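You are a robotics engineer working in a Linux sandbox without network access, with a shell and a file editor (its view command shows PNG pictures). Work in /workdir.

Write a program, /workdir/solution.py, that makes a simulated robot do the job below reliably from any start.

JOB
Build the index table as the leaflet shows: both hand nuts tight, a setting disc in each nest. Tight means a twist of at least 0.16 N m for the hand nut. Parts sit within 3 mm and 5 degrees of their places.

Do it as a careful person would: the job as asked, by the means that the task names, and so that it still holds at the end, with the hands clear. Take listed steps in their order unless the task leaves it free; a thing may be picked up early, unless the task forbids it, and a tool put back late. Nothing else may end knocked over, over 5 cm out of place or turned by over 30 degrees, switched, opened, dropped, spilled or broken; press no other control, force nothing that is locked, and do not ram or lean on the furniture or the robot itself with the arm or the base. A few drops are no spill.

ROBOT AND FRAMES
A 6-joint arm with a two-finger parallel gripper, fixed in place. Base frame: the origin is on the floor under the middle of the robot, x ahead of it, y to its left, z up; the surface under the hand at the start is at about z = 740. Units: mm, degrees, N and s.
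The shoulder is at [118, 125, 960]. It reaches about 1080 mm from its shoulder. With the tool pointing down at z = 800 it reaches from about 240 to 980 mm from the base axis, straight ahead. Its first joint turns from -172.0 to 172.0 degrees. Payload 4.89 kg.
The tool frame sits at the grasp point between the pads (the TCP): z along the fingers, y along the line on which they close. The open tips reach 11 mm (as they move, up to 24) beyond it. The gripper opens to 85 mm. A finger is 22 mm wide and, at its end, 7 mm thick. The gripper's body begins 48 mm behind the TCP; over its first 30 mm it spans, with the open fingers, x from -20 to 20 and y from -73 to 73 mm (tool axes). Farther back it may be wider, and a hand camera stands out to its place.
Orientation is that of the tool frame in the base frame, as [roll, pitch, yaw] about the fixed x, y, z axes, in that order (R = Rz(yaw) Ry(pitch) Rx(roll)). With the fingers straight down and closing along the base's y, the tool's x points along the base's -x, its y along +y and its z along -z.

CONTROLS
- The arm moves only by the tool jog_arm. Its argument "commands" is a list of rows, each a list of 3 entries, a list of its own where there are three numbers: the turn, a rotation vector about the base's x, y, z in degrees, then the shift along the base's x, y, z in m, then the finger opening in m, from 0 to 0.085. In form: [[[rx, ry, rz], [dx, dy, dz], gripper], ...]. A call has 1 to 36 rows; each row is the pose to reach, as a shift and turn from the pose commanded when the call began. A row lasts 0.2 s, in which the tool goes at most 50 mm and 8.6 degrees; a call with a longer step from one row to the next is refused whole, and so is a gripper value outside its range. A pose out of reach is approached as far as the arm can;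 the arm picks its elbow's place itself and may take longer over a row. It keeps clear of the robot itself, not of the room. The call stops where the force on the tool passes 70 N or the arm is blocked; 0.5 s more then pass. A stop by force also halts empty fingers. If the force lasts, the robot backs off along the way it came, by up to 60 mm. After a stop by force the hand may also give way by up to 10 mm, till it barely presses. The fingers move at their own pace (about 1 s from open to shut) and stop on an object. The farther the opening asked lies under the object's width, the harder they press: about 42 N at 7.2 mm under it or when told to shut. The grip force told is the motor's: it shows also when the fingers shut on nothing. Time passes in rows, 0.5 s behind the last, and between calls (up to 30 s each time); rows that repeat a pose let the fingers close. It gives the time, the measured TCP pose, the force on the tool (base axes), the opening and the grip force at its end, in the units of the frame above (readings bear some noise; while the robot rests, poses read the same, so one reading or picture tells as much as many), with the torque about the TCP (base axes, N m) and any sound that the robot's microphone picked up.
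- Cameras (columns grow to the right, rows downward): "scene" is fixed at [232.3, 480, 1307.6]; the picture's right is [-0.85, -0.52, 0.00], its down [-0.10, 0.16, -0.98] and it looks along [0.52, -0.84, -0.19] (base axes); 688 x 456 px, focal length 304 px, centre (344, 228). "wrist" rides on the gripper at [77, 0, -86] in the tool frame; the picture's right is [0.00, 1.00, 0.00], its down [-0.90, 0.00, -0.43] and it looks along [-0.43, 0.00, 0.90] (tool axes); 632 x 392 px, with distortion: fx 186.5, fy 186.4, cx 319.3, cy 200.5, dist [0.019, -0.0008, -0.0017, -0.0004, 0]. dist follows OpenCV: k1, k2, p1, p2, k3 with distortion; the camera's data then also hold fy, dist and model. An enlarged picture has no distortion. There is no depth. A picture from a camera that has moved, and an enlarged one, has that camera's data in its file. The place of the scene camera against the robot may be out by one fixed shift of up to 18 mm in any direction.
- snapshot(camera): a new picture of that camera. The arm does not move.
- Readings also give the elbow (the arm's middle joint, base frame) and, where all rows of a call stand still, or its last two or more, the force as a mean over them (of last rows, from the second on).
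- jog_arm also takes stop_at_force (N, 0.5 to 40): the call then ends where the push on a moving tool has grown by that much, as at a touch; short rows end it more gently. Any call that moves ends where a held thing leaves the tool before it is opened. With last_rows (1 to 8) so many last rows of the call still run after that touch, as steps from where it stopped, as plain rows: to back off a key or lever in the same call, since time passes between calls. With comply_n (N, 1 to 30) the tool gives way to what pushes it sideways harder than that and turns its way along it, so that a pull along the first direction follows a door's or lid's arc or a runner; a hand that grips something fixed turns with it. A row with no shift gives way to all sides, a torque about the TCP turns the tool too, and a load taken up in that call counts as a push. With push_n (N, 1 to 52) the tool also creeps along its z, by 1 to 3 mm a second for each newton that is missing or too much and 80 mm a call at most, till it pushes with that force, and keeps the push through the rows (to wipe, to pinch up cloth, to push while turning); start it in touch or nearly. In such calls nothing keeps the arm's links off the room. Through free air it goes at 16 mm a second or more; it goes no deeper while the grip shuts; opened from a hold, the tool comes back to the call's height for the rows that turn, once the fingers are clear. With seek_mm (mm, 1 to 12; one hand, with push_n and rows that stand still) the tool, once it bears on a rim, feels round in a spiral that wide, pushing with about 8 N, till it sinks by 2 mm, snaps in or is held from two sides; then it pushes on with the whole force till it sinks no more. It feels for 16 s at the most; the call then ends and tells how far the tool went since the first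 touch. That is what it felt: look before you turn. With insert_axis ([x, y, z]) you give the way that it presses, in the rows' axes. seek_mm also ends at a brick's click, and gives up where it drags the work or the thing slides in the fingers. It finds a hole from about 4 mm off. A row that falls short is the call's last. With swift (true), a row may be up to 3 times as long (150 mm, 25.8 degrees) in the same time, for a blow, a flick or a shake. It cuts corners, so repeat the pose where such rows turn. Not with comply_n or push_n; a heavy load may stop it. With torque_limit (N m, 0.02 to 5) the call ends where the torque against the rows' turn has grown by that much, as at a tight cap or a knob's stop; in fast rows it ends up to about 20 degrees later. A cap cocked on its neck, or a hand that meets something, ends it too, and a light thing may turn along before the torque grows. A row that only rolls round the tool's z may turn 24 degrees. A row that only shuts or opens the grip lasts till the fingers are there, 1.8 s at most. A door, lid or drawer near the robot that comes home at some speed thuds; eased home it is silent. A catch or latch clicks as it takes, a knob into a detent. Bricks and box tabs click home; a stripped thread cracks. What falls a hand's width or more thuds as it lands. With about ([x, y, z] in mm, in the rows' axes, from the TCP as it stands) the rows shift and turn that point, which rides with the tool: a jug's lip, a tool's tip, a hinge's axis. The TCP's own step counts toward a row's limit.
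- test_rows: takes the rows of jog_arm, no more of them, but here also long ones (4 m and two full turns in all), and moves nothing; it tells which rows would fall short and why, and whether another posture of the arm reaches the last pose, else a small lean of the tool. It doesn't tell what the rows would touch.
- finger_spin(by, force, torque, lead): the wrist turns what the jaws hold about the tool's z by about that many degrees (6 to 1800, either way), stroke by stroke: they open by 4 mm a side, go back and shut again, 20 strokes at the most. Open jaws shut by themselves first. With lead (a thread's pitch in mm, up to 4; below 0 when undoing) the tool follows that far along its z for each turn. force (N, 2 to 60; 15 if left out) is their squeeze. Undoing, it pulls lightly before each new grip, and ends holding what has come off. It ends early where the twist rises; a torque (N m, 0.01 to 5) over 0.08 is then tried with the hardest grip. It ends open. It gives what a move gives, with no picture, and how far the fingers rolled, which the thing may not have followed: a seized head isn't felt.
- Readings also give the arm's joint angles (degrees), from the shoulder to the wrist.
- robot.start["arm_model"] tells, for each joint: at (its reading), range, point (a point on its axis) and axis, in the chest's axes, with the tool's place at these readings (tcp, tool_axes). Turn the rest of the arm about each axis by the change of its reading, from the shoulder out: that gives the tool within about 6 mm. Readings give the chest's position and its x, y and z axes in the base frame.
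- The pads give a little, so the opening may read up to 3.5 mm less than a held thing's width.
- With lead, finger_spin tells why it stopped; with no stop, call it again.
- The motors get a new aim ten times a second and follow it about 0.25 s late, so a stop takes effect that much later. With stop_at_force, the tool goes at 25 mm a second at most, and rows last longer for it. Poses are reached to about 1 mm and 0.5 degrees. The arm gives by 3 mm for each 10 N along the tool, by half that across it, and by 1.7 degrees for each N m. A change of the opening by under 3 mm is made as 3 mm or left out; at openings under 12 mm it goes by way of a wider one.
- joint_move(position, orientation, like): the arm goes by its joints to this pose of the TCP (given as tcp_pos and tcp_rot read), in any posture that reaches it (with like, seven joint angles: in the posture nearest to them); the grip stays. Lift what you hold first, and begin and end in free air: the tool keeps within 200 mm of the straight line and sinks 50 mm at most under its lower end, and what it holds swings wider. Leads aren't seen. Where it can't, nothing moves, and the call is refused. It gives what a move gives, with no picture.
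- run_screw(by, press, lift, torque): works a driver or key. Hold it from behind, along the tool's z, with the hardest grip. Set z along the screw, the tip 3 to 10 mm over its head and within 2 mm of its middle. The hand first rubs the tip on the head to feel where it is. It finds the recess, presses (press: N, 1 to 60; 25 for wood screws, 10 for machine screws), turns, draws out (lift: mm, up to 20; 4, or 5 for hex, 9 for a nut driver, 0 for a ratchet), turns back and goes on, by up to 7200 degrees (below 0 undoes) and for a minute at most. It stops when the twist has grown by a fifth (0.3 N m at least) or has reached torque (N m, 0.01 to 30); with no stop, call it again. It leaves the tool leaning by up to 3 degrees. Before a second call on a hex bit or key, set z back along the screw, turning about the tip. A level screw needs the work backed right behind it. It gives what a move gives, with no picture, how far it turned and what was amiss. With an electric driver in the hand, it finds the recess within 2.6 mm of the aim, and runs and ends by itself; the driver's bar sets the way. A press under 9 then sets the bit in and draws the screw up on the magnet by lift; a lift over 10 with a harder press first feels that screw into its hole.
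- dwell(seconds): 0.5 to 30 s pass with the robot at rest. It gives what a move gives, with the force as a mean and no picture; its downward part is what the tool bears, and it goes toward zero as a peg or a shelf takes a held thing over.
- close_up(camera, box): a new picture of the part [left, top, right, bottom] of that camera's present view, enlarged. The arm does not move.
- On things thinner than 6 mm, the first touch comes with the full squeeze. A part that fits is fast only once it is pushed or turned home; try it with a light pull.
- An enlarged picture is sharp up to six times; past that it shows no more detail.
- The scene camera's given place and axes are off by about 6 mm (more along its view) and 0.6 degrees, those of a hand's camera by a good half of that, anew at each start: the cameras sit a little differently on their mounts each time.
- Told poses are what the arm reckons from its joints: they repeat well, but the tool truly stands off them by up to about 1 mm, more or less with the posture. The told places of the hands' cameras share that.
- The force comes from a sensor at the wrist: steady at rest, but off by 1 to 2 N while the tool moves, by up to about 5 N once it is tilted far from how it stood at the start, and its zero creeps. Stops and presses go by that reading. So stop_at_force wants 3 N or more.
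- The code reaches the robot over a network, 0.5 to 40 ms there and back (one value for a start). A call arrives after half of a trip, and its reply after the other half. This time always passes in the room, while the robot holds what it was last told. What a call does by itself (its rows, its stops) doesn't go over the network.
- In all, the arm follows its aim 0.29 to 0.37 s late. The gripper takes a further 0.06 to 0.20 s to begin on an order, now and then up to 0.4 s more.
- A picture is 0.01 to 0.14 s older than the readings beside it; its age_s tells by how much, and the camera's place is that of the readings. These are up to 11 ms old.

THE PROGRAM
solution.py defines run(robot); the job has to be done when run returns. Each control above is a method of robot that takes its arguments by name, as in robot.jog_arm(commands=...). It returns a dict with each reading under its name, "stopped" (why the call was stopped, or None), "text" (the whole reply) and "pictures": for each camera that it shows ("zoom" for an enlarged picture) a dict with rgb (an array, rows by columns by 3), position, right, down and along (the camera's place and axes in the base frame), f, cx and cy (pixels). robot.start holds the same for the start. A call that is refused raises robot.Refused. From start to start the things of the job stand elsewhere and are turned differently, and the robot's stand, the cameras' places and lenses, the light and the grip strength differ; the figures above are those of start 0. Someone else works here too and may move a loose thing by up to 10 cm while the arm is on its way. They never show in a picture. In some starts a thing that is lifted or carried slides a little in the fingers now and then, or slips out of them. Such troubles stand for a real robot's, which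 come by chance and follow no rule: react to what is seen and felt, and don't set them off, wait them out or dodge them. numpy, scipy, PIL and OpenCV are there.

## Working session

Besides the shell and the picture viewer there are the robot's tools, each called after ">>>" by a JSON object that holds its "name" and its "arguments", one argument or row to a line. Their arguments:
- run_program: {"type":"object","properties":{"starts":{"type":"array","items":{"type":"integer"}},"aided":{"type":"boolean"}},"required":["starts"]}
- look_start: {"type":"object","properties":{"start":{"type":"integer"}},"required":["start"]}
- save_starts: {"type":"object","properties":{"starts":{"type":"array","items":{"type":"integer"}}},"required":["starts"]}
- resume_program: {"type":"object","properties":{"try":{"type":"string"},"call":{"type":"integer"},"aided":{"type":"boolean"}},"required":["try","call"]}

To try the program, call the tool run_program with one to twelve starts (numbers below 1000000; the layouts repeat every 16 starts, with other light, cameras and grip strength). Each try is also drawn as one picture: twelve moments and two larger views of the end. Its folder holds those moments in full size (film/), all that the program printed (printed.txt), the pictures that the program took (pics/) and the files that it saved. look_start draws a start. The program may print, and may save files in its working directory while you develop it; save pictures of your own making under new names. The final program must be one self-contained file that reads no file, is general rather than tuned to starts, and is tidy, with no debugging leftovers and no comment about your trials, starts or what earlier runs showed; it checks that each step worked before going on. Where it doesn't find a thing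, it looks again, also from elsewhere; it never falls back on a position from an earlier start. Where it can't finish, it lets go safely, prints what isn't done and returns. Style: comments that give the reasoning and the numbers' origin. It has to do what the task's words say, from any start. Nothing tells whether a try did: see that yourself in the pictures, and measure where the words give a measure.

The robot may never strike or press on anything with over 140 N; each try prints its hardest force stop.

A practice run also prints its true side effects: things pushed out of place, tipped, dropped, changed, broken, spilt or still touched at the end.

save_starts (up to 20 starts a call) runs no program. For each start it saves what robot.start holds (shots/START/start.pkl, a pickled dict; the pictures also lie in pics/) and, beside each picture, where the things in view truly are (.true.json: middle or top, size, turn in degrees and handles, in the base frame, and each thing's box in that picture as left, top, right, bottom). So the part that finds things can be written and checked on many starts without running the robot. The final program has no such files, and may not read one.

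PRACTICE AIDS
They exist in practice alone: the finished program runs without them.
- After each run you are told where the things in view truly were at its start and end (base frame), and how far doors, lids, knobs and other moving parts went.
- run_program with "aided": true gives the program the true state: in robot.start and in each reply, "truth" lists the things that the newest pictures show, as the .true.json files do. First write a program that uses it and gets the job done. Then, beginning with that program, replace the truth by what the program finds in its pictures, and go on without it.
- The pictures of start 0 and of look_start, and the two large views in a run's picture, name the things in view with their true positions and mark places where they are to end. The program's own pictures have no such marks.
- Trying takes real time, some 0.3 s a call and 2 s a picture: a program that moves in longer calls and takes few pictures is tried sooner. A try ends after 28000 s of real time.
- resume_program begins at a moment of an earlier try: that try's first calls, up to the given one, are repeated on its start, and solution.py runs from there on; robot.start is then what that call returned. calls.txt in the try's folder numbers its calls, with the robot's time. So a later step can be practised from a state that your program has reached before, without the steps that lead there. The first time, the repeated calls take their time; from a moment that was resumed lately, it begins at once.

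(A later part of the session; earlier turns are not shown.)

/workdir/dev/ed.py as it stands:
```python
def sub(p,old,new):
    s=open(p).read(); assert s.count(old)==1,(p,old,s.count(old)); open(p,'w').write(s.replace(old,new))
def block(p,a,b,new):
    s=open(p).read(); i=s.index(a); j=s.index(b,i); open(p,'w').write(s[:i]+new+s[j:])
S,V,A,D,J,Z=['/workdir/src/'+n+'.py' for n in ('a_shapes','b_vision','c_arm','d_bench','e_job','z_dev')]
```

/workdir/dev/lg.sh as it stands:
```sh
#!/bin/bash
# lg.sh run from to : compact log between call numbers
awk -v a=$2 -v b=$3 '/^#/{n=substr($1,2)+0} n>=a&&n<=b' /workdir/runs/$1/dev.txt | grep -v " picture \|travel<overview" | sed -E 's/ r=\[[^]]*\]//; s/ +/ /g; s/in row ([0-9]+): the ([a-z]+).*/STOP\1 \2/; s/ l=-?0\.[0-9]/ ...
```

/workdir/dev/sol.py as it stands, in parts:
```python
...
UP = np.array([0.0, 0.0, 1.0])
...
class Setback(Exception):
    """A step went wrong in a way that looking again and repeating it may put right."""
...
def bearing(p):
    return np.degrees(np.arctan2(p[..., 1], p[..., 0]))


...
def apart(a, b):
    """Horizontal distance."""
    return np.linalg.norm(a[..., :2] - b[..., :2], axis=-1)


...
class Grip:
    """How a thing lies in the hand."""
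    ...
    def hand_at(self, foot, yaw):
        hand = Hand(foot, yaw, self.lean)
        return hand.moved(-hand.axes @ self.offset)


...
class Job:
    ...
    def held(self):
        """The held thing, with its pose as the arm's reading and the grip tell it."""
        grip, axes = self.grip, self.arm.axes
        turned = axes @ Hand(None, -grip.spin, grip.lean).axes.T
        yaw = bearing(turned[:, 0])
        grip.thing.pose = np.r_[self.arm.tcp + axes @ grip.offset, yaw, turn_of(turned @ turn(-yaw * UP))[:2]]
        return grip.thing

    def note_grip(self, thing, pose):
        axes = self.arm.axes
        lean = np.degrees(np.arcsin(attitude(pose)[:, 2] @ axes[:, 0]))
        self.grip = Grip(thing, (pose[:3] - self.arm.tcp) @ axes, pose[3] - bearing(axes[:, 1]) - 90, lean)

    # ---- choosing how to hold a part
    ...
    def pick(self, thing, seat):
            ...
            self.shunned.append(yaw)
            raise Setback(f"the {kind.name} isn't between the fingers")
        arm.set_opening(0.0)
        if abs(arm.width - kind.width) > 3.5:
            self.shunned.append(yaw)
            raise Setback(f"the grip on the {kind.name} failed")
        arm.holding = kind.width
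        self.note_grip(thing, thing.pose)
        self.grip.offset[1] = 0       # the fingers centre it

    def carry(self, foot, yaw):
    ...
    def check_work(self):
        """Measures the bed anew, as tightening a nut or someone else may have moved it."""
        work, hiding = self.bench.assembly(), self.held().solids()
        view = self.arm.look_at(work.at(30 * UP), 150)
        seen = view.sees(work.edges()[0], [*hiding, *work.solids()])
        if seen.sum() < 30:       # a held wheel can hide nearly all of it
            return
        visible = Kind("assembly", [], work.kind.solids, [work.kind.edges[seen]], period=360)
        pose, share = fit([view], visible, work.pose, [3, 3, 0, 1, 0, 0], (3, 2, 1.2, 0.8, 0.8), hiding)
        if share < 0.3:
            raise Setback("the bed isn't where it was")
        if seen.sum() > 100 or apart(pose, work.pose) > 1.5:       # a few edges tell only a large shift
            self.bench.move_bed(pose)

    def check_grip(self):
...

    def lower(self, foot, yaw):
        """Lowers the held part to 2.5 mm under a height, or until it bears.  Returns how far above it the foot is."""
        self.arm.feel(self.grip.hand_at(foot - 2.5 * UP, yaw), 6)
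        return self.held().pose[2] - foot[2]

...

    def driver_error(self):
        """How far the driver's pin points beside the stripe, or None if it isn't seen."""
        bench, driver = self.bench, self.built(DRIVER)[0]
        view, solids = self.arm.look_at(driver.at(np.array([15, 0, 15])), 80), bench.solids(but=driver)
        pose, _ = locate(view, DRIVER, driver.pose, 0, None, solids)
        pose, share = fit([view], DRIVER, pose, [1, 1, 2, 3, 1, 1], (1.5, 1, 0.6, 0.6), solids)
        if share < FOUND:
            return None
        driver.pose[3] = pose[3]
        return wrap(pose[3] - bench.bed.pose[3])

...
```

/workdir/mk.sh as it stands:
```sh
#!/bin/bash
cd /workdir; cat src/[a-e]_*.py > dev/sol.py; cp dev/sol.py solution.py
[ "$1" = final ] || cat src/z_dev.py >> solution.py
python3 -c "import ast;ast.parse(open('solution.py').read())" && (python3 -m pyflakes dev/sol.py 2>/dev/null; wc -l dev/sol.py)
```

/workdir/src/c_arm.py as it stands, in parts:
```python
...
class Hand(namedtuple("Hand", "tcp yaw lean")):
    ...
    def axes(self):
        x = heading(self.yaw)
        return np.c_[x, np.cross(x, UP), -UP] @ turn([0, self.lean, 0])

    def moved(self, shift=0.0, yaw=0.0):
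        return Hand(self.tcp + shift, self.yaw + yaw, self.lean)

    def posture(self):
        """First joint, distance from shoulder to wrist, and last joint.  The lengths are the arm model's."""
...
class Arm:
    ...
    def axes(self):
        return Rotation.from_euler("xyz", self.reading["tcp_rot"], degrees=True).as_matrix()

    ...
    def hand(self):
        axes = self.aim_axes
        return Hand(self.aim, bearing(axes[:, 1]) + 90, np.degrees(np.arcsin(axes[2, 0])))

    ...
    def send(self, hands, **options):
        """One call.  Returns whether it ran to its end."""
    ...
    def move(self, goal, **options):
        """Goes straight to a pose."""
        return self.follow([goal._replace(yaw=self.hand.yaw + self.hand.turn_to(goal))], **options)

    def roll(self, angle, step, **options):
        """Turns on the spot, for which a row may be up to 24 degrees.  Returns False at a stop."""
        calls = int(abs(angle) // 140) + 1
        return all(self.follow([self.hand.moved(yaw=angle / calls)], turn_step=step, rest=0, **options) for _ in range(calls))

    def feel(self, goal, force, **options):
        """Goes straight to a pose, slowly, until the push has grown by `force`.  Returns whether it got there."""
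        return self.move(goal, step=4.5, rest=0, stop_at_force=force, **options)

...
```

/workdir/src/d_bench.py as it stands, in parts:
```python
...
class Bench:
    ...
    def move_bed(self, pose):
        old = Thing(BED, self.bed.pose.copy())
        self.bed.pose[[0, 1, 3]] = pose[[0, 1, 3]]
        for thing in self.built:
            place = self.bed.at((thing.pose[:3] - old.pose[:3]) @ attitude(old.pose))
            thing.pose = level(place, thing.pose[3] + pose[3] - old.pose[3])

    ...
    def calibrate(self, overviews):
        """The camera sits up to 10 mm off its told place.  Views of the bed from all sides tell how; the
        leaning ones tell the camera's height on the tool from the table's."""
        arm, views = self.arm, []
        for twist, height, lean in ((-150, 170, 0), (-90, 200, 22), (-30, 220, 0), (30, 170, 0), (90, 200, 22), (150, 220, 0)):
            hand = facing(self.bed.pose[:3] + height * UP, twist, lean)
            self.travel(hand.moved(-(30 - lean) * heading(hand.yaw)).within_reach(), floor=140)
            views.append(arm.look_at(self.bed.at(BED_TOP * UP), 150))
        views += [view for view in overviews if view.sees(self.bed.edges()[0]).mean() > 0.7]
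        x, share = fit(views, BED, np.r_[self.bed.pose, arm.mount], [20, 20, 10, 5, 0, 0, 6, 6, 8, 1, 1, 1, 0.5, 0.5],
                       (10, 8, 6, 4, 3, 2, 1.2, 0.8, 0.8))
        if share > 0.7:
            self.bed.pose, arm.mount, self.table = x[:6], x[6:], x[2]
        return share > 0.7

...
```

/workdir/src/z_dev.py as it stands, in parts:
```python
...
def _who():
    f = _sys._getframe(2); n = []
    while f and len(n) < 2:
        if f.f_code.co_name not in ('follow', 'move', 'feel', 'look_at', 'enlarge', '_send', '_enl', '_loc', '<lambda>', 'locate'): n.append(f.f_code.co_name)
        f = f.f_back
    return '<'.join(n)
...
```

```bash
cd /workdir; sed -i "s/'<lambda>', 'locate')/'<lambda>', 'locate', '<genexpr>', 'roll')/" src/z_dev.py; n=$(grep -B3 ">>> toothed" runs/019_start26/dev.txt | grep -o "^#[0-9]*" | tail -1 | tr -d '#'); dev/lg.sh 019_start26 $((n-30)) $((n+1)) 125 | sed 's/<genexpr><roll n=. //'; grep -n "driver_error" runs/019_start26/dev.txt | grep fit | cut -c1-150
```

```text
 locate pick toothed pulley q=0.99 x [ 580.01 -294.76 740.53 0. 0. 0. ] d [-0.25 -0.09 0. 0. ]
#89 set_opening<pick n=1 p=[ 580.5 -294.6 769.2] y=134.9 e=[0.2 0. 0.2] F=[0.2, 0.7, 0.4] T=[-0.1, 0.05, 0.0] w=39.6 
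#90 travel<carry n=17 p=[ 646.9 -458.2 875.1] y=37.0 e=[-0.3 0. -0.1] F=[0.8, 0.4, -0.5] T=[-0.08, 0.12, -0.01] w=39.6 
 fit check_work assembly q=0.68 x [ 606.85 -488.99 740.53 37.18 0. 0. ] d [-0.72 -0.64 0. -0.07 0. 0. ]
 locate check_grip toothed pulley q=0.96 x [ 647.05 -458.06 846.43 -97.4 0.04 0.28] d [ 0.1 -0.02 0. 0. ]
 refine check_grip toothed pulley q=0.96 x [ 646.88 -458.08 846.26 -97.4 0.21 0.46] d [-0.16 -0.02 -0.17 0. 0.17 0.18]
#93 thread_on<put_on n=2 p=[ 646.5 -459.1 863.9] y=37.0 e=[ 0.1 -0.2 -0.3] F=[1.0, 0.2, -0.3] T=[-0.01, 0.13, 0.01] w=39.6 
#94 lower<thread_on n=9 p=[ 646.4 -458.6 837.5] y=37.0 e=[ 0. 0.3 12.8] F=[0.7, 0.1, 0.1] T=[0.0, 0.12, 0.01] w=39.6 STOP9 fo
#95 p=[ 646.5 -458.7 834.1] y=44.4 e=[ 0.1 -0.1 -3.4] F=[0.5, 0.8, 3.0] T=[-0.09, 0.14, 0.0] w=39.6 
#96 p=[ 646.6 -458.5 834.2] y=37.0 e=[0.2 0.1 1. ] F=[0.7, 0.7, 2.9] T=[-0.08, 0.14, 0.04] w=39.6 
#97 p=[ 646.6 -458.8 834.2] y=44.5 e=[ 0.2 -0.2 0.9] F=[0.6, 1.0, 5.2] T=[-0.06, 0.18, -0.01] w=39.6 
#98 p=[ 646.6 -458.4 834.1] y=37.1 e=[0.2 0.2 1.5] F=[0.6, 1.0, 3.6] T=[-0.13, 0.12, 0.01] w=39.6 
#99 p=[ 646.5 -458.7 834.1] y=44.5 e=[ 0.1 -0.1 1.1] F=[0.4, 0.3, 3.2] T=[-0.03, 0.08, -0.01] w=39.6 
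#100 p=[ 646.6 -458.5 834.1] y=37.0 e=[0.2 0.1 1. ] F=[0.3, 0.4, 3.0] T=[-0.03, 0.12, 0.02] w=39.6 
#101 p=[ 646.5 -458.7 834.1] y=44.6 e=[ 0.1 -0.1 0.9] F=[0.2, 0.4, 3.4] T=[-0.06, 0.06, -0.02] w=39.6 
#102 p=[ 646.6 -458.5 834.1] y=37.0 e=[0.2 0.1 1. ] F=[0.0, 1.6, 5.6] T=[-0.14, 0.1, 0.03] w=39.6 
#103 p=[ 646.4 -458.7 834.1] y=44.6 e=[ 0. -0.1 1.7] F=[0.3, 1.3, 5.1] T=[-0.15, 0.1, 0.0] w=39.6 
#104 p=[ 646.6 -458.5 834.1] y=37.1 e=[0.2 0.1 1.5] F=[-0.2, 0.9, 5.3] T=[-0.05, 0.07, 0.03] w=39.6 
#105 p=[ 646.4 -458.7 834.1] y=44.6 e=[ 0. -0.1 1.6] F=[0.9, 0.7, 2.9] T=[-0.13, 0.12, 0.0] w=39.6 
#106 p=[ 646.5 -458.5 834.1] y=37.1 e=[0.1 0.1 0.9] F=[0.7, 0.2, 3.7] T=[-0.04, 0.15, 0.0] w=39.6 
#107 p=[ 646.4 -458.7 834.1] y=44.7 e=[ 0. -0.1 1.1] F=[0.2, 0.0, 3.3] T=[0.03, 0.02, -0.02] w=39.6 
#108 p=[ 646.6 -458.5 834.1] y=37.2 e=[0.2 0.1 1. ] F=[0.4, 0.7, 3.3] T=[-0.09, 0.07, 0.04] w=39.6 
#109 p=[ 646.5 -458.7 834.1] y=44.7 e=[ 0.1 -0.1 1. ] F=[0.7, 0.7, 3.3] T=[-0.11, 0.11, 0.01] w=39.6 
#110 p=[ 646.6 -458.5 834.1] y=37.1 e=[0.2 0.1 1. ] F=[0.2, 0.3, 3.0] T=[-0.01, 0.08, 0.01] w=39.6 
#111 p=[ 646.4 -458.7 834.1] y=44.6 e=[ 0. -0.1 0.9] F=[0.4, 0.6, 4.0] T=[-0.1, 0.08, -0.03] w=39.6 
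#112 p=[ 646.3 -458.5 834.1] y=37.1 e=[-0.1 0.1 1.2] F=[0.7, 0.2, 2.6] T=[-0.02, 0.09, 0.02] w=39.6 
#113 p=[ 646.2 -458.6 834.1] y=44.6 e=[-0.2 0. 0.8] F=[0.5, 0.3, 3.3] T=[-0.04, 0.08, -0.02] w=39.6 
#114 p=[ 646.6 -458.5 834.1] y=37.1 e=[0.2 0.1 1. ] F=[0.6, 0.9, 3.4] T=[-0.09, 0.08, 0.04] w=39.6 
#115 p=[ 646.4 -458.7 834.1] y=44.6 e=[ 0. -0.1 1. ] F=[0.7, 0.3, 3.5] T=[-0.05, 0.09, 0.0] w=39.6 
#116 p=[ 646.6 -458.5 834.1] y=37.1 e=[0.2 0.1 1. ] F=[0.9, 0.8, 3.7] T=[-0.08, 0.15, 0.01] w=39.6 
#117 p=[ 646.4 -458.7 834.1] y=44.7 e=[ 0. -0.1 1.1] F=[0.9, 0.1, 3.3] T=[-0.04, 0.11, -0.01] w=39.6 
#118 p=[ 646.6 -458.5 834.1] y=37.1 e=[0.2 0.1 1. ] F=[0.6, 0.8, 3.3] T=[-0.1, 0.12, 0.01] w=39.6 
>>> toothed pulley: the pulley didn't drop onto its square
#119 withdraw<let_go n=8 p=[ 646.6 -458.3 865.3] y=37.1 e=[0.2 0.3 0.1] F=[1.3, 0.4, -0.2] T=[-0.05, 0.22, 0.01] w=39.6 
197:   fit driver_error driver wheel q=0.80 x [ 647.03 -459.03  767.47  392.7     0.08    0.1 ] d [ 0.02  0.02 -0.06 -0.05  0.08  0.1 ]
201:   fit driver_error driver wheel q=0.87 x [ 647.19 -458.84  767.52  392.82    0.06   -0.01] d [ 0.    0.   -0.01  0.01  0.06 -0.01]
205:   fit driver_error driver wheel q=0.86 x [ 647.21 -458.67  767.6   396.96   -0.08    0.04] d [ 0.05 -0.01  0.07  0.01 -0.08  0.04]
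299:   fit driver_error driver wheel q=0.74 x [ 647.52 -459.08  767.8   397.14    0.21   -0.3 ] d [ 0.45  0.49  0.27 -0.12  0.21 -0.3 ]
405:   fit driver_error driver wheel q=0.75 x [ 647.41 -458.77  767.84  397.13   -0.2     0.02] d [ 0.34  0.35  0.31 -0.17 -0.2   0.02]
585:   fit driver_error driver wheel q=0.72 x [ 647.51 -459.14  767.7   757.11   -0.14    0.12] d [ 0.31  0.34  0.17 -0.19 -0.14  0.12]
```

```bash
cd /workdir; PYTHONPATH=dev python3 - <<'E'
from ed import *
sub(D,'''        if share > 0.7:
            self.bed.pose, arm.mount, self.table = x[:6], x[6:], x[2]
        return share > 0.7''','''        if share > 0.65:
            self.bed.pose, arm.mount, self.table = x[:6], x[6:], x[2]
        return share > 0.65''')
block(J,"    def lower(self, foot, yaw):","    def driver_error",'''    def lower(self, height):
        """Lowers the held part to 2.5 mm under a height, or until it bears, giving way sideways to the post.
        Returns how far above that height its foot is."""
        self.arm.feel(self.arm.hand.moved((height - 2.5 - self.held().pose[2]) * UP), 7, comply_n=2.5)
        return self.held().pose[2] - height

    def thread_on(self, seat, entry, yaw, rest):
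        """Lowers the held part to `rest` over its seat, and returns how far above the seat it came to bear.
        Where it catches on a rim, a post's tip or its shoulder, the hand feels round for the way in."""
        arm = self.arm
        arm.move(self.grip.hand_at(seat[:3] + (entry + 3) * UP, yaw), step=15)
        gap = self.lower(seat[2] + rest) + rest
        for _ in range(4):
            if gap < min(entry - 2, 12):        # squares, the lock disc and threads stop a part 7 to 10 mm short
                return gap
            arm.send([arm.hand] * 3, push_n=6, seek_mm=5)
            gap = self.held().pose[2] - seat[2]
        raise Setback(f"the {self.grip.thing.kind.name} didn't go on")

    def rock_home(self, seat, yaw, gap, step):
        """Tries yaws to either side until a wheel drops past the lock disc or over the square."""
        arm, off = self.arm, 0
        for k in (0, 1, -1, 2, -2, 3, -3, 4, -4):
            if gap < 3:
                break
            off = k * step
            arm.move(arm.hand.moved(2 * UP)._replace(yaw=yaw + off), rest=0)
            gap = self.lower(seat[2])
        if gap >= 3:
            raise Setback(f"the {self.grip.thing.kind.name} didn't go home")
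        if off:
            arm.roll(-off, 0.4, torque_limit=0.15)

    def key_pulley(self, seat, gap):
        """The pulley's square socket can't be seen, so it is turned under a light push until it drops."""
        arm, rocks = self.arm, 0
        way = 1 if arm.hand.posture()[2] > 0 else -1
        for _ in range(32):
            if gap < 2.5:
                return
            arm.roll(7.5 * way, 1.3, push_n=4)
            before, gap = gap, self.held().pose[2] - seat[2]
            # On the square's lead-in the pulley takes the driver along, so there it is rocked instead.
            rocks = 4 if gap < before - 1.2 else max(0, rocks - 1)
            if rocks:
                way = -way
            if abs(arm.hand.posture()[2]) > 160:
                way = 1 if arm.hand.posture()[2] > 0 else -1
        raise Setback("the pulley didn't drop onto its square")

''')
sub(J,'''        self.grip = Grip(thing, (pose[:3] - self.arm.tcp) @ axes, pose[3] - bearing(axes[:, 1]) - 90, lean)
''','''        offset = (pose[:3] - self.arm.tcp) @ axes * [1, 0, 1]       # the fingers centre it
        self.grip = Grip(thing, offset, pose[3] - bearing(axes[:, 1]) - 90, lean)
''')
sub(J,'''        self.grip.offset[1] = 0       # the fingers centre it
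''','')
sub(J,'''        if seen.sum() > 100 or apart(pose, work.pose) > 1.5:       # a few edges tell only a large shift
            self.bench.move_bed(pose)
''','''        # One picture is good to about 1 mm, so a shift as small as that is only partly believed.
        belief = 1.0 if apart(pose, work.pose) > 2 else 0.35 * (seen.sum() > 100)
        self.bench.move_bed(work.pose + belief * (pose - work.pose))
''')
E
./mk.sh
```

```text
1362 dev/sol.py
```

>>> {"name": "run_program", "arguments": {
  "starts": [23,25,30,31]
}}

```text
start 23: the program ran to its end; ended at 1190 s after 563 calls; force stops 0; side effects: none; picture: runs/021_start23/film.png
truly, at the start (base frame, mm): bed plate middle [437.0, -552.0, 788.0], turned -159.0 degrees; short bush middle [322.0, -400.0, 745.0], turned 156.0 degrees; tall bush middle [408.0, -353.0, 748.0], turned 51.0 degrees; driver wheel middle [140.0, -650.0, 759.0], turned -128.0 degrees; star wheel middle [249.0, -766.0, 755.0], turned -43.0 degrees; toothed pulley middle [291.0, -451.0, 750.0], turned -124.0 degrees; dial plate middle [557.0, -243.0, 753.0], turned 48.0 degrees; disc nest middle [861.0, -410.0, 748.0], turned 98.0 degrees; setting disc middle [106.0, -870.0, 746.0], turned 40.0 degrees; disc nest middle [637.0, -426.0, 748.0], turned -115.0 degrees; setting disc middle [-8.0, -773.0, 746.0], turned 26.0 degrees; disc nest middle [756.0, -345.0, 748.0], turned -28.0 degrees; setting disc middle [435.0, -917.0, 746.0], turned 149.0 degrees; disc nest middle [862.0, -248.0, 748.0], turned -79.0 degrees; setting disc middle [172.0, -913.0, 746.0], turned -66.0 degrees; hand nut middle [179.0, -518.0, 750.0], turned 89.0 degrees
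truly, at the end (base frame, mm): bed plate middle [437.0, -552.0, 788.0], turned -159.0 degrees; driver wheel middle [380.0, -573.0, 786.0], turned -160.0 degrees; star wheel middle [488.0, -533.0, 788.0], turned -69.0 degrees; toothed pulley middle [390.0, -569.0, 808.0], turned -71.0 degrees; dial plate middle [488.0, -533.0, 810.0], turned 21.0 degrees; disc nest middle [509.0, -485.0, 813.0], turned 68.0 degrees; setting disc middle [106.0, -870.0, 746.0], turned 40.0 degrees; disc nest middle [467.0, -580.0, 813.0], turned -145.0 degrees; disc nest middle [536.0, -554.0, 813.0], turned -26.0 degrees; setting disc middle [466.0, -580.0, 823.0], turned 149.0 degrees; disc nest middle [441.0, -511.0, 813.0], turned -79.0 degrees; setting disc middle [451.0, -903.0, 765.0], turned -126.0 degrees; hand nut middle [488.0, -533.0, 834.0], turned 106.0 degrees; hand nut middle [390.0, -570.0, 829.0], turned 89.0 degrees; leaflet middle [686.0, -746.0, 873.0], turned -124.0 degrees
setting disc 2: the part left the fingers
setting disc 2: the grip on the setting disc failed
setting disc 2: the setting disc isn't where it was
setting disc 2: the setting disc isn't where it was
setting disc 2: the setting disc isn't where it was
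setting disc 2: the setting disc isn't where it was
setting disc 2: the setting disc isn't where it was
setting disc 2: the setting disc isn't where it was
Not done (the setting disc isn't where it was): setting disc 2, setting disc 3, setting disc 4

start 25: the program ran to its end; ended at 647 s after 407 calls; force stops 0; side effects: none; picture: runs/021_start25/film.png
truly, at the start (base frame, mm): bed plate middle [486.0, -453.0, 788.0], turned -127.0 degrees; short bush middle [574.0, -597.0, 745.0], turned -158.0 degrees; tall bush middle [485.0, -267.0, 748.0], turned 37.0 degrees; driver wheel middle [229.0, -598.0, 759.0], turned -135.0 degrees; star wheel middle [347.0, -677.0, 755.0], turned 42.0 degrees; toothed pulley middle [141.0, -541.0, 750.0], turned 24.0 degrees; dial plate middle [666.0, -232.0, 753.0], turned 136.0 degrees; disc nest middle [928.0, -237.0, 748.0], turned 59.0 degrees; setting disc middle [93.0, -758.0, 746.0], turned 132.0 degrees; disc nest middle [757.0, -318.0, 748.0], turned -135.0 degrees; setting disc middle [96.0, -642.0, 746.0], turned 91.0 degrees; disc nest middle [843.0, -459.0, 748.0], turned 16.0 degrees; setting disc middle [384.0, -790.0, 746.0], turned 141.0 degrees; disc nest middle [809.0, -94.0, 748.0], turned -143.0 degrees; setting disc middle [259.0, -776.0, 746.0], turned -178.0 degrees; hand nut middle [350.0, -344.0, 750.0], turned 148.0 degrees
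truly, at the end (base frame, mm): bed plate middle [486.0, -453.0, 788.0], turned -127.0 degrees; driver wheel middle [449.0, -502.0, 786.0], turned -127.0 degrees; star wheel middle [519.0, -409.0, 788.0], turned 53.0 degrees; toothed pulley middle [456.0, -493.0, 808.0], turned 141.0 degrees; dial plate middle [519.0, -409.0, 810.0], turned 143.0 degrees; disc nest middle [467.0, -416.0, 813.0], turned 74.0 degrees; setting disc middle [468.0, -416.0, 823.0], turned -138.0 degrees; disc nest middle [527.0, -461.0, 813.0], turned -151.0 degrees; setting disc middle [511.0, -357.0, 823.0], turned 136.0 degrees; disc nest middle [570.0, -401.0, 813.0], turned 61.0 degrees; setting disc middle [527.0, -460.0, 823.0], turned 155.0 degrees; disc nest middle [511.0, -357.0, 813.0], turned -173.0 degrees; setting disc middle [570.0, -401.0, 823.0], turned -103.0 degrees; hand nut middle [456.0, -493.0, 829.0], turned 148.0 degrees; hand nut middle [519.0, -409.0, 834.0], turned 147.0 degrees; leaflet middle [669.0, -729.0, 873.0], turned -131.0 degrees
All steps are done.

start 30: the program ran to its end; ended at 723 s after 443 calls; force stops 0; side effects: none; picture: runs/021_start30/film.png
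truly, at the start (base frame, mm): bed plate middle [451.0, -437.0, 788.0], turned -133.0 degrees; short bush middle [386.0, -225.0, 745.0], turned 161.0 degrees; tall bush middle [693.0, -401.0, 748.0], turned -14.0 degrees; driver wheel middle [243.0, -679.0, 759.0], turned 144.0 degrees; star wheel middle [335.0, -903.0, 755.0], turned 143.0 degrees; toothed pulley middle [200.0, -450.0, 750.0], turned -62.0 degrees; dial plate middle [600.0, -220.0, 753.0], turned -136.0 degrees; disc nest middle [884.0, -161.0, 748.0], turned 132.0 degrees; setting disc middle [143.0, -837.0, 746.0], turned -133.0 degrees; disc nest middle [749.0, -331.0, 748.0], turned -136.0 degrees; setting disc middle [72.0, -747.0, 746.0], turned 166.0 degrees; disc nest middle [824.0, -235.0, 748.0], turned -135.0 degrees; setting disc middle [455.0, -642.0, 746.0], turned 37.0 degrees; disc nest middle [705.0, -86.0, 748.0], turned -56.0 degrees; setting disc middle [464.0, -833.0, 746.0], turned -13.0 degrees; hand nut middle [241.0, -392.0, 750.0], turned 19.0 degrees
truly, at the end (base frame, mm): bed plate middle [451.0, -437.0, 788.0], turned -133.0 degrees; driver wheel middle [410.0, -481.0, 786.0], turned -132.0 degrees; star wheel middle [489.0, -396.0, 788.0], turned 137.0 degrees; toothed pulley middle [417.0, -473.0, 808.0], turned 46.0 degrees; dial plate middle [489.0, -396.0, 810.0], turned -132.0 degrees; disc nest middle [436.0, -398.0, 813.0], turned 147.0 degrees; setting disc middle [436.0, -398.0, 823.0], turned -53.0 degrees; disc nest middle [491.0, -448.0, 813.0], turned -151.0 degrees; setting disc middle [486.0, -345.0, 823.0], turned -149.0 degrees; disc nest middle [540.0, -394.0, 813.0], turned -135.0 degrees; setting disc middle [490.0, -448.0, 823.0], turned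 37.0 degrees; disc nest middle [486.0, -344.0, 813.0], turned -78.0 degrees; setting disc middle [540.0, -394.0, 823.0], turned 43.0 degrees; hand nut middle [489.0, -396.0, 834.0], turned 72.0 degrees; hand nut middle [417.0, -473.0, 829.0], turned -124.0 degrees; leaflet middle [726.0, -614.0, 873.0], turned -141.0 degrees
disc nest 3: the part left the fingers
All steps are done.

start 31: the program ran to its end; ended at 802 s after 468 calls; force stops 0; side effects: none; picture: runs/021_start31/film.png
truly, at the start (base frame, mm): bed plate middle [427.0, -520.0, 788.0], turned 44.0 degrees; short bush middle [409.0, -317.0, 745.0], turned -47.0 degrees; tall bush middle [436.0, -713.0, 748.0], turned -10.0 degrees; driver wheel middle [217.0, -676.0, 759.0], turned 134.0 degrees; star wheel middle [146.0, -864.0, 755.0], turned 72.0 degrees; toothed pulley middle [579.0, -583.0, 750.0], turned -150.0 degrees; dial plate middle [566.0, -299.0, 753.0], turned -48.0 degrees; disc nest middle [648.0, -442.0, 748.0], turned -117.0 degrees; setting disc middle [37.0, -676.0, 746.0], turned 169.0 degrees; disc nest middle [661.0, -158.0, 748.0], turned 159.0 degrees; setting disc middle [-49.0, -840.0, 746.0], turned -157.0 degrees; disc nest middle [751.0, -285.0, 748.0], turned 132.0 degrees; setting disc middle [323.0, -769.0, 746.0], turned 14.0 degrees; disc nest middle [810.0, -588.0, 748.0], turned 39.0 degrees; setting disc middle [400.0, -968.0, 746.0], turned -90.0 degrees; hand nut middle [266.0, -499.0, 750.0], turned 37.0 degrees
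truly, at the end (base frame, mm): bed plate middle [427.0, -520.0, 788.0], turned 44.0 degrees; driver wheel middle [471.0, -477.0, 786.0], turned 45.0 degrees; star wheel middle [387.0, -558.0, 788.0], turned 135.0 degrees; toothed pulley middle [463.0, -484.0, 808.0], turned -133.0 degrees; dial plate middle [388.0, -558.0, 810.0], turned -136.0 degrees; disc nest middle [388.0, -506.0, 813.0], turned -145.0 degrees; setting disc middle [336.0, -557.0, 823.0], turned -132.0 degrees; disc nest middle [440.0, -558.0, 813.0], turned -171.0 degrees; setting disc middle [440.0, -558.0, 823.0], turned -68.0 degrees; disc nest middle [387.0, -610.0, 813.0], turned 87.0 degrees; setting disc middle [388.0, -506.0, 823.0], turned 28.0 degrees; disc nest middle [336.0, -557.0, 813.0], turned -51.0 degrees; setting disc middle [387.0, -610.0, 823.0], turned -78.0 degrees; hand nut middle [463.0, -485.0, 829.0], turned 8.0 degrees; hand nut middle [387.0, -558.0, 834.0], turned 100.0 degrees; leaflet middle [621.0, -801.0, 873.0], turned -125.0 degrees
dial plate: the dial plate isn't between the fingers
setting disc 3: the part left the fingers
All steps are done.
```

```bash
cd /workdir; n=$(grep -B1 ">>> setting disc 2: the part" runs/021_start23/dev.txt | grep -o "^#[0-9]*" | tail -1 | tr -d '#'); echo $n; dev/lg.sh 021_start23 $((n-6)) $((n+32)) 170 | grep -v "fit hunt" ; grep "fit hunt" runs/021_start23/dev.txt | head -22 | sort -k5 -r | head -3 | cut -c1-130; grep "picture" runs/021_start23/dev.txt | awk -v n=$n '{k=substr($1,2)+0} k>n-5&&k<n+32' | tr '\n' ' '
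```

```text
384
#378 travel<pick n=14 p=[ 195.1 -867.6 808.3] y=60.0 e=[-0.3 0.5 0.1] F=[-0.2, 0.2, 0.4] T=[0.0, -0.01, -0.02] w=85.3 
 locate pick setting disc q=0.94 x [ 195.78 -868.5 741.22 -0.02 0. 0. ] d [ 0.38 -0.39 0. 0. ]
#380 pick<put_on n=4 p=[ 195.5 -868.5 785.9] y=60.0 e=[-0.3 -0. -0.3] F=[-0.3, -0.6, 0.0] T=[0.11, -0.03, -0.01] w=68.5 
#381 pick<put_on n=5 p=[ 195.5 -868.5 767.6] y=60.0 e=[-0.3 -0. -0.1] F=[0.3, 0.6, 0.6] T=[-0.07, 0.06, -0.01] w=68.5 
 locate pick setting disc q=0.90 x [ 195.58 -868.76 741.22 -0.02 0. 0. ] d [-0.2 -0.26 0. 0. ]
#383 set_opening<pick n=1 p=[ 195.5 -868.5 767.8] y=60.0 e=[-0.2 -0. 0.2] F=[0.2, 0.1, 0.6] T=[0.0, 0.06, -0.02] w=49.1 
#384 travel<carry n=28 p=[ 471.2 -612.5 868.2] y=135.3 e=[-63.6 -58.9 5.4] F=[0.5, -0.3, 0.0] T=[0.05, 0.07, -0.02] w=24.8 STOP21 held
>>> setting disc 2: the part left the fingers
#385 set_opening<let_go n=1 p=[ 471.1 -612.4 868.2] y=121.1 e=[-0.1 0.1 0. ] F=[0.2, -0.4, 0.5] T=[0.08, 0.05, -0.02] w=64.0 
#386 rise<let_go n=1 p=[ 470.9 -612. 891.5] y=121.1 e=[-0.3 0.5 0.3] F=[0.3, -0.5, 0.0] T=[0.08, 0.05, -0.03] w=64.0 
 stock missing ['setting disc'] [('setting disc', 104.0, -868.0), ('setting disc', -10.0, -771.0)]
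#395 travel<hunt n=18 p=[ 483.6 -605. 931.2] y=-146.6 e=[-0.1 -0.5 -0. ] F=[-0.1, 0.1, 0.5] T=[0.0, 0.0, -0.01] w=85.3 
#397 travel<hunt n=18 p=[ 477.1 -626.8 931.4] y=113.4 e=[-0.1 -0.3 0.2] F=[-0.2, -0.6, 0.2] T=[0.11, -0.01, -0.02] w=85.3 
#399 travel<hunt n=18 p=[ 456.8 -616.1 931.3] y=13.4 e=[0.2 0.1 0.1] F=[0.8, -0.1, 0.6] T=[0.03, 0.13, -0.01] w=85.3 
#402 travel<hunt n=21 p=[ 521.4 -564.6 930.9] y=161.0 e=[ 0.6 0.1 -0.3] F=[0.3, -0.9, -0.1] T=[0.13, 0.04, -0.01] w=85.3 
#403 travel<hunt n=11 p=[ 546.2 -544.4 931.1] y=-140.0 e=[-0.2 -0.3 -0.1] F=[-0.2, -1.3, 0.4] T=[0.2, -0.01, -0.01] w=85.3 
#405 travel<hunt n=18 p=[ 542.2 -566.2 931. ] y=120.0 e=[-0.2 0.5 -0.2] F=[-0.1, -0.1, 0.0] T=[0.04, 0.01, -0.01] w=85.3 
#407 travel<hunt n=18 p=[ 521.1 -558.9 931.3] y=20.0 e=[ 0.3 -0. 0.1] F=[0.8, -0.3, 0.1] T=[0.07, 0.13, -0.01] w=85.3 
#410 travel<pick n=14 p=[ 467.1 -581.9 877.7] y=90.0 e=[-0.4 -0.6 0.1] F=[0.8, 0.2, 0.5] T=[-0.01, 0.14, -0.01] w=85.3 
 locate pick setting disc q=0.49 x [ 466.14 -572.63 810.55 0. 0. 0. ] d [-1.36 8.68 0. 0. ]
#412 pick<put_on n=4 p=[ 466.3 -572. 855.4] y=90.0 e=[ 0.2 0.6 -0.1] F=[0.7, -0.3, 0.5] T=[0.06, 0.12, 0.0] w=68.0 
#413 pick<put_on n=5 p=[ 466.2 -572.1 837. ] y=90.0 e=[0.1 0.5 0. ] F=[0.2, -0.6, 0.2] T=[0.11, 0.04, -0.01] w=68.0 
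 locate pick setting disc q=0.55 x [ 466.11 -570.46 810.55 0. 0. 0. ] d [-0.03 2.17 0. 0. ]
#415 set_opening<pick n=1 p=[ 466.2 -572.2 837.1] y=90.1 e=[0. 0.2 0.1] F=[0.0, -0.4, 0.1] T=[0.09, 0.03, 0.0] w=56.5 
>>> setting disc 2: the grip on the setting disc failed
#416 set_opening<let_go n=1 p=[ 466.3 -572.1 837.1] y=90.1 e=[0.1 0.3 0.1] F=[0.2, -0.3, 0.1] T=[0.06, 0.04, 0.0] w=63.2 
   fit hunt setting disc q=0.47 x [ 469.4  -581.26  814.28    0.      0.      0.  ] d [-1.9   1.61 -1.95  0.    0.    0.  ]
   fit hunt setting disc q=0.46 x [ 469.6  -582.18  817.95    0.      1.9     5.62] d [-1.7   0.68  1.73  0.    1.9   5.62]
   fit hunt setting disc q=0.40 x [ 465.18 -578.15  828.47    0.      4.72    3.62] d [ 0.18 -0.28  0.24  0.    4.72  3.62]
#382 picture pick<put_on #388 picture overview<look_again #390 picture overview<look_again #392 picture overview<look_again #394 picture overview<look_again #396 picture hunt<look_again #398 picture hunt<look_again #400 picture hunt<look_again #401 picture hunt<look_again #404 picture hunt<look_again #406 picture hunt<look_again #408 picture hunt<look_again #409 picture hunt<look_again #411 picture pick<put_on #414 picture pick<put_on 
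```

```bash
cd /workdir; ls; wc -l src/*.py; cat mk.sh; cat src/a_shapes.py
```

```text
dev
mk.sh
pics
runs
shots
solution.py
src
start0
  202 src/a_shapes.py
  271 src/b_vision.py
  154 src/c_arm.py
  273 src/d_bench.py
  462 src/e_job.py
   57 src/z_dev.py
 1419 total
#!/bin/bash
cd /workdir; cat src/[a-e]_*.py > dev/sol.py; cp dev/sol.py solution.py
[ "$1" = final ] || cat src/z_dev.py >> solution.py
python3 -c "import ast;ast.parse(open('solution.py').read())" && (python3 -m pyflakes dev/sol.py 2>/dev/null; wc -l dev/sol.py)
"""Builds the index table as its leaflet shows.

The wrist camera does all the looking.  Each part is a set of 3-D edges that is fitted to enlarged
pictures; the bed plate, seen from several sides, also calibrates the camera's mount.  Parts are
lowered under a force stop, and each step is checked by depth and by a picture.

Units are mm, degrees, N and N m, in the base frame.  A thing's pose is the vector
[x, y, z of the middle of its foot, yaw, tilt about x, tilt about y].
"""
from collections import namedtuple
from dataclasses import dataclass

import cv2
import numpy as np
from scipy.spatial.transform import Rotation

UP = np.array([0.0, 0.0, 1.0])
ROUGH_TABLE_Z = 740.0      # from the task; the calibration measures it


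class Setback(Exception):
    """A step went wrong in a way that looking again and repeating it may put right."""


class GiveUp(Exception):
    """A step can't be done."""


# ---------------------------------------------------------------------------- geometry

def wrap(angle, period=360.0):
    return (angle + period / 2) % period - period / 2


def heading(angle):
    a = np.radians(angle)
    return np.stack([np.cos(a), np.sin(a), 0 * a], -1)


def bearing(p):
    return np.degrees(np.arctan2(p[..., 1], p[..., 0]))


def turn(vector):
    return Rotation.from_rotvec(vector, degrees=True).as_matrix()


def turn_of(matrix):
    return Rotation.from_matrix(matrix).as_rotvec(degrees=True)


def attitude(pose):
    return turn([pose[4], pose[5], 0]) @ turn(pose[3] * UP)


def level(position, yaw=0.0):
    return np.r_[position, yaw, 0.0, 0.0]


def tilt(pose):
    return np.hypot(pose[4], pose[5])


def apart(a, b):
    """Horizontal distance."""
    return np.linalg.norm(a[..., :2] - b[..., :2], axis=-1)


def grid(reach, step):
    g = np.arange(-round(reach / step), round(reach / step) + 1) * step
    return np.stack(np.meshgrid(g, g, [0.0]), -1).reshape(-1, 3)


def fingertip(opening):
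    """How far the tips lie beyond the TCP: they swing on 57 mm links, from 11 mm (open) to 24 (shut)."""
    return 11 + (np.sqrt(57.15 ** 2 - (opening / 2 - 5.3) ** 2) - 43.3) * 13 / 13.6


# ---------------------------------------------------------------------------- the parts
# Sizes were measured in enlarged pictures.  An edge is a table of rows [point, tangent].  A chamfer
# is listed with both its edges, as the light decides which of the two shows.

def chain(points):
    step = np.diff(points, axis=0)
    return np.c_[points[:-1] + step / 2, step / np.linalg.norm(step, axis=1, keepdims=True)]


def line(a, b, z, n):
    return chain(np.c_[np.linspace(a, b, n + 1), np.full(n + 1, z)])


def arc(radius, z, n, at=(0, 0), span=(0, 360)):
    a = span[0] + (np.arange(n) + 0.5) * (span[1] - span[0]) / n
    return np.c_[radius * heading(a) + [*at, z], heading(a + 90)]


def rings(n, *radius_z, at=(0, 0)):
    return np.vstack([arc(radius, z, n, at) for radius, z in radius_z])


def copies(edge, *angles):
    return np.vstack([(edge.reshape(-1, 3) @ turn(a * UP).T).reshape(-1, 6) for a in angles])


def mirrored(edge):
    return np.vstack([edge, edge * [1, -1, 1, 1, -1, 1]])


def knob_outline():
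    a = np.linspace(0, 360, 97)
    return chain(heading(a) * (15.67 + 1.45 * np.cos(np.radians(8 * a)))[:, None] + 21 * UP)


@dataclass(eq=False)
class Kind:
    name: str
    centred: list           # edges that look the same at any yaw
    solids: list            # upright cylinders (x, y, radius, bottom, top) that hide or obstruct
    turning: list = ()      # edges that tell the yaw
    period: float = 0       # the turn after which it looks the same; 0 for a round part
    count: int = 1
    width: float = 0        # what the gripper reads on it
    tips: float = 0         # height of the fingertips over its foot in the grip
    blob: tuple = (0, 0)    # range of the largest circle within its outline
    face: tuple = (0, 0)    # radius and height of a ring on which its colour is read
    colour: tuple = ()      # ranges of blueness, greenness and brightness against the table's

    def __post_init__(self):
        self.edges = np.vstack([*self.centred, *self.turning])
        self.n_centred = sum(len(e) for e in self.centred)
        self.radius = np.linalg.norm(self.edges[:, :2], axis=1).max()
        self.height = self.edges[:, 2].max()
        self.cloud = np.vstack([arc(r, top, int(r) + 4, (x, y))[:, :3] for x, y, radius, _, top in self.solids
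                                for r in np.arange(radius, 0, -8)])


def bush(name, height, tips, width, colour):
    return Kind(name, [rings(40, (12.5, height), (13, height - 0.5)), rings(30, (7.15, height), (6.3, height - 0.85))],
                [(0, 0, 13, 0, height - 0.5)], width=width, tips=tips, blob=(9, 19), face=(10, height), colour=colour)


PALE = ((-0.17, -0.04), (-0.04, 0.03), (0.8, 9))
CORNERS = (45, 135, 225, 315)
PEG_CIRCLE = 52.0
STAR_POST = np.array([-55.0, 0.0, 97.0])      # the tips of the posts; the bed's x points to its stripe
DRIVER_POST = np.array([50.0, 0.0, 92.0])
STRIPE_X = 115.5
BED_TOP = 16.0

TALL_BUSH = bush("tall bush", 16, 7, 25.7, ((-0.24, -0.07), (0.01, 0.09), (1.0, 9)))
SHORT_BUSH = bush("short bush", 10, 3, 24.7, ((-0.7, -0.17), (-0.12, 0.005), (0.3, 9)))
DRIVER = Kind("driver wheel", [arc(6.1, 39, 30)],
              [(0, 0, 17, 0, 32), (0, 0, 14, 32, 39), (0, 0, 61, 0, 15), (55, 0, 27, 0, 5), (74, 0, 3, 5, 15)],
              [arc(61.05, 15, 70, span=(48, 312)), mirrored(line((48, 39.3), (77, 10.3), 5, 14)),
               arc(3.45, 15, 16, (74.25, 0))],
              period=360, width=33.6, tips=18, blob=(54, 72), face=(24, 15), colour=((-1, -0.15), (-1, -0.09), (0.3, 9)))
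STAR = Kind("star wheel", [arc(6.1, 31, 30)], [(0, 0, 17, 0, 24), (0, 0, 14, 24, 31), (0, 0, 74, 0, 8)],
            [copies(arc(61.8, 8, 20, (105, 0), (143, 217)), 0, 90, 180, 270),
             copies(mirrored(line((32, 4.3), (72, 4.3), 8, 10)), *CORNERS)],
            period=90, width=33.1, tips=11, blob=(22, 52), face=(22, 8), colour=((-0.15, 0.15), (0.09, 2), (0.2, 9)))
PULLEY = Kind("toothed pulley", [arc(20.05, 20, 50), arc(6.3, 20, 30)], [(0, 0, 20, 0, 20)],
              width=40.1, tips=6, blob=(16, 25), face=(13, 20), colour=PALE)
NUT = Kind("hand nut", [arc(4.25, 21, 30)], [(0, 0, 17, 0, 21)], [knob_outline()], period=45, count=2,
           width=31.9, tips=9, blob=(9, 21), face=(9, 21), colour=((-0.15, 0.02), (-0.06, 0.03), (0, 1.3)))
DIAL = Kind("dial plate", [arc(82.1, 8, 70), rings(20, (17.3, 26), (18, 25.3), (6.4, 25.3), (7.1, 26))],
            [(0, 0, 18, 8, 25.5), (0, 0, 82, 0, 8), *[(*PEG_CIRCLE * heading(a)[:2], 7, 8, 15) for a in CORNERS]],
            [copies(rings(16, (6.8, 16), (8, 14.8), at=(PEG_CIRCLE, 0)), *CORNERS)],
            period=90, width=35.3, tips=11, blob=(70, 92), face=(70, 8), colour=PALE)
NEST = Kind("disc nest", [arc(28.6, 16, 80), rings(30, (25.4, 15.2), (26.2, 16), (8.3, 11.4), (9, 12))],
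            [(0, 0, 28.5, 0, 11.5)], count=4, width=56.4, tips=3.5, blob=(24, 35), face=(16, 12), colour=PALE)
DISC = Kind("setting disc", [rings(60, (24.05, 12), (25, 11)), rings(20, *[(r, 12) for r in (21.05, 20.45, 18.05, 17.45)])],
            [(0, 0, 25, 0, 11.5)], count=4, width=49.7, tips=5.5, blob=(21, 32), face=(12, 12),
            colour=((-0.7, -0.135), (-0.03, 0.25), (0.6, 9)))
PARTS = (TALL_BUSH, SHORT_BUSH, DRIVER, STAR, PULLEY, NUT, DIAL, NEST, DISC)

BED = Kind("bed plate", [],
           [(post[0], 0, radius, BED_TOP, post[2] - drop) for post in (STAR_POST, DRIVER_POST)
            for radius, drop in ((6, 14), (2.4, 0))],
           [line((105, -70), (105, 70), 16.3, 30), line((126, -70), (126, 70), 16.3, 30),
            mirrored(line((-140, 75), (140, 75), 14.5, 40)), copies(line((150, -68), (150, 68), 14.5, 20), 0, 180),
            arc(3.1, STAR_POST[2], 24, STAR_POST[:2]), arc(3.1, DRIVER_POST[2], 24, DRIVER_POST[:2])], period=360)
BED.cloud = np.vstack([BED.cloud, [p + BED_TOP * UP for p in grid(150, 7.5) if abs(p[1]) <= 75]])


@dataclass(eq=False)
class Thing:
    kind: Kind
    pose: np.ndarray

    def at(self, points):
        """Points of the thing's own frame in the base frame."""
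        return points @ attitude(self.pose).T + self.pose[:3]

    def edges(self, rows=slice(None)):
        edges = self.kind.edges[rows]
        return self.at(edges[:, :3]), edges[:, 3:] @ attitude(self.pose).T

    def solids(self):
        return [(*self.at(np.array([x, y, top]))[:2], radius, bottom + self.pose[2], top + self.pose[2])
                for x, y, radius, bottom, top in self.kind.solids]
```

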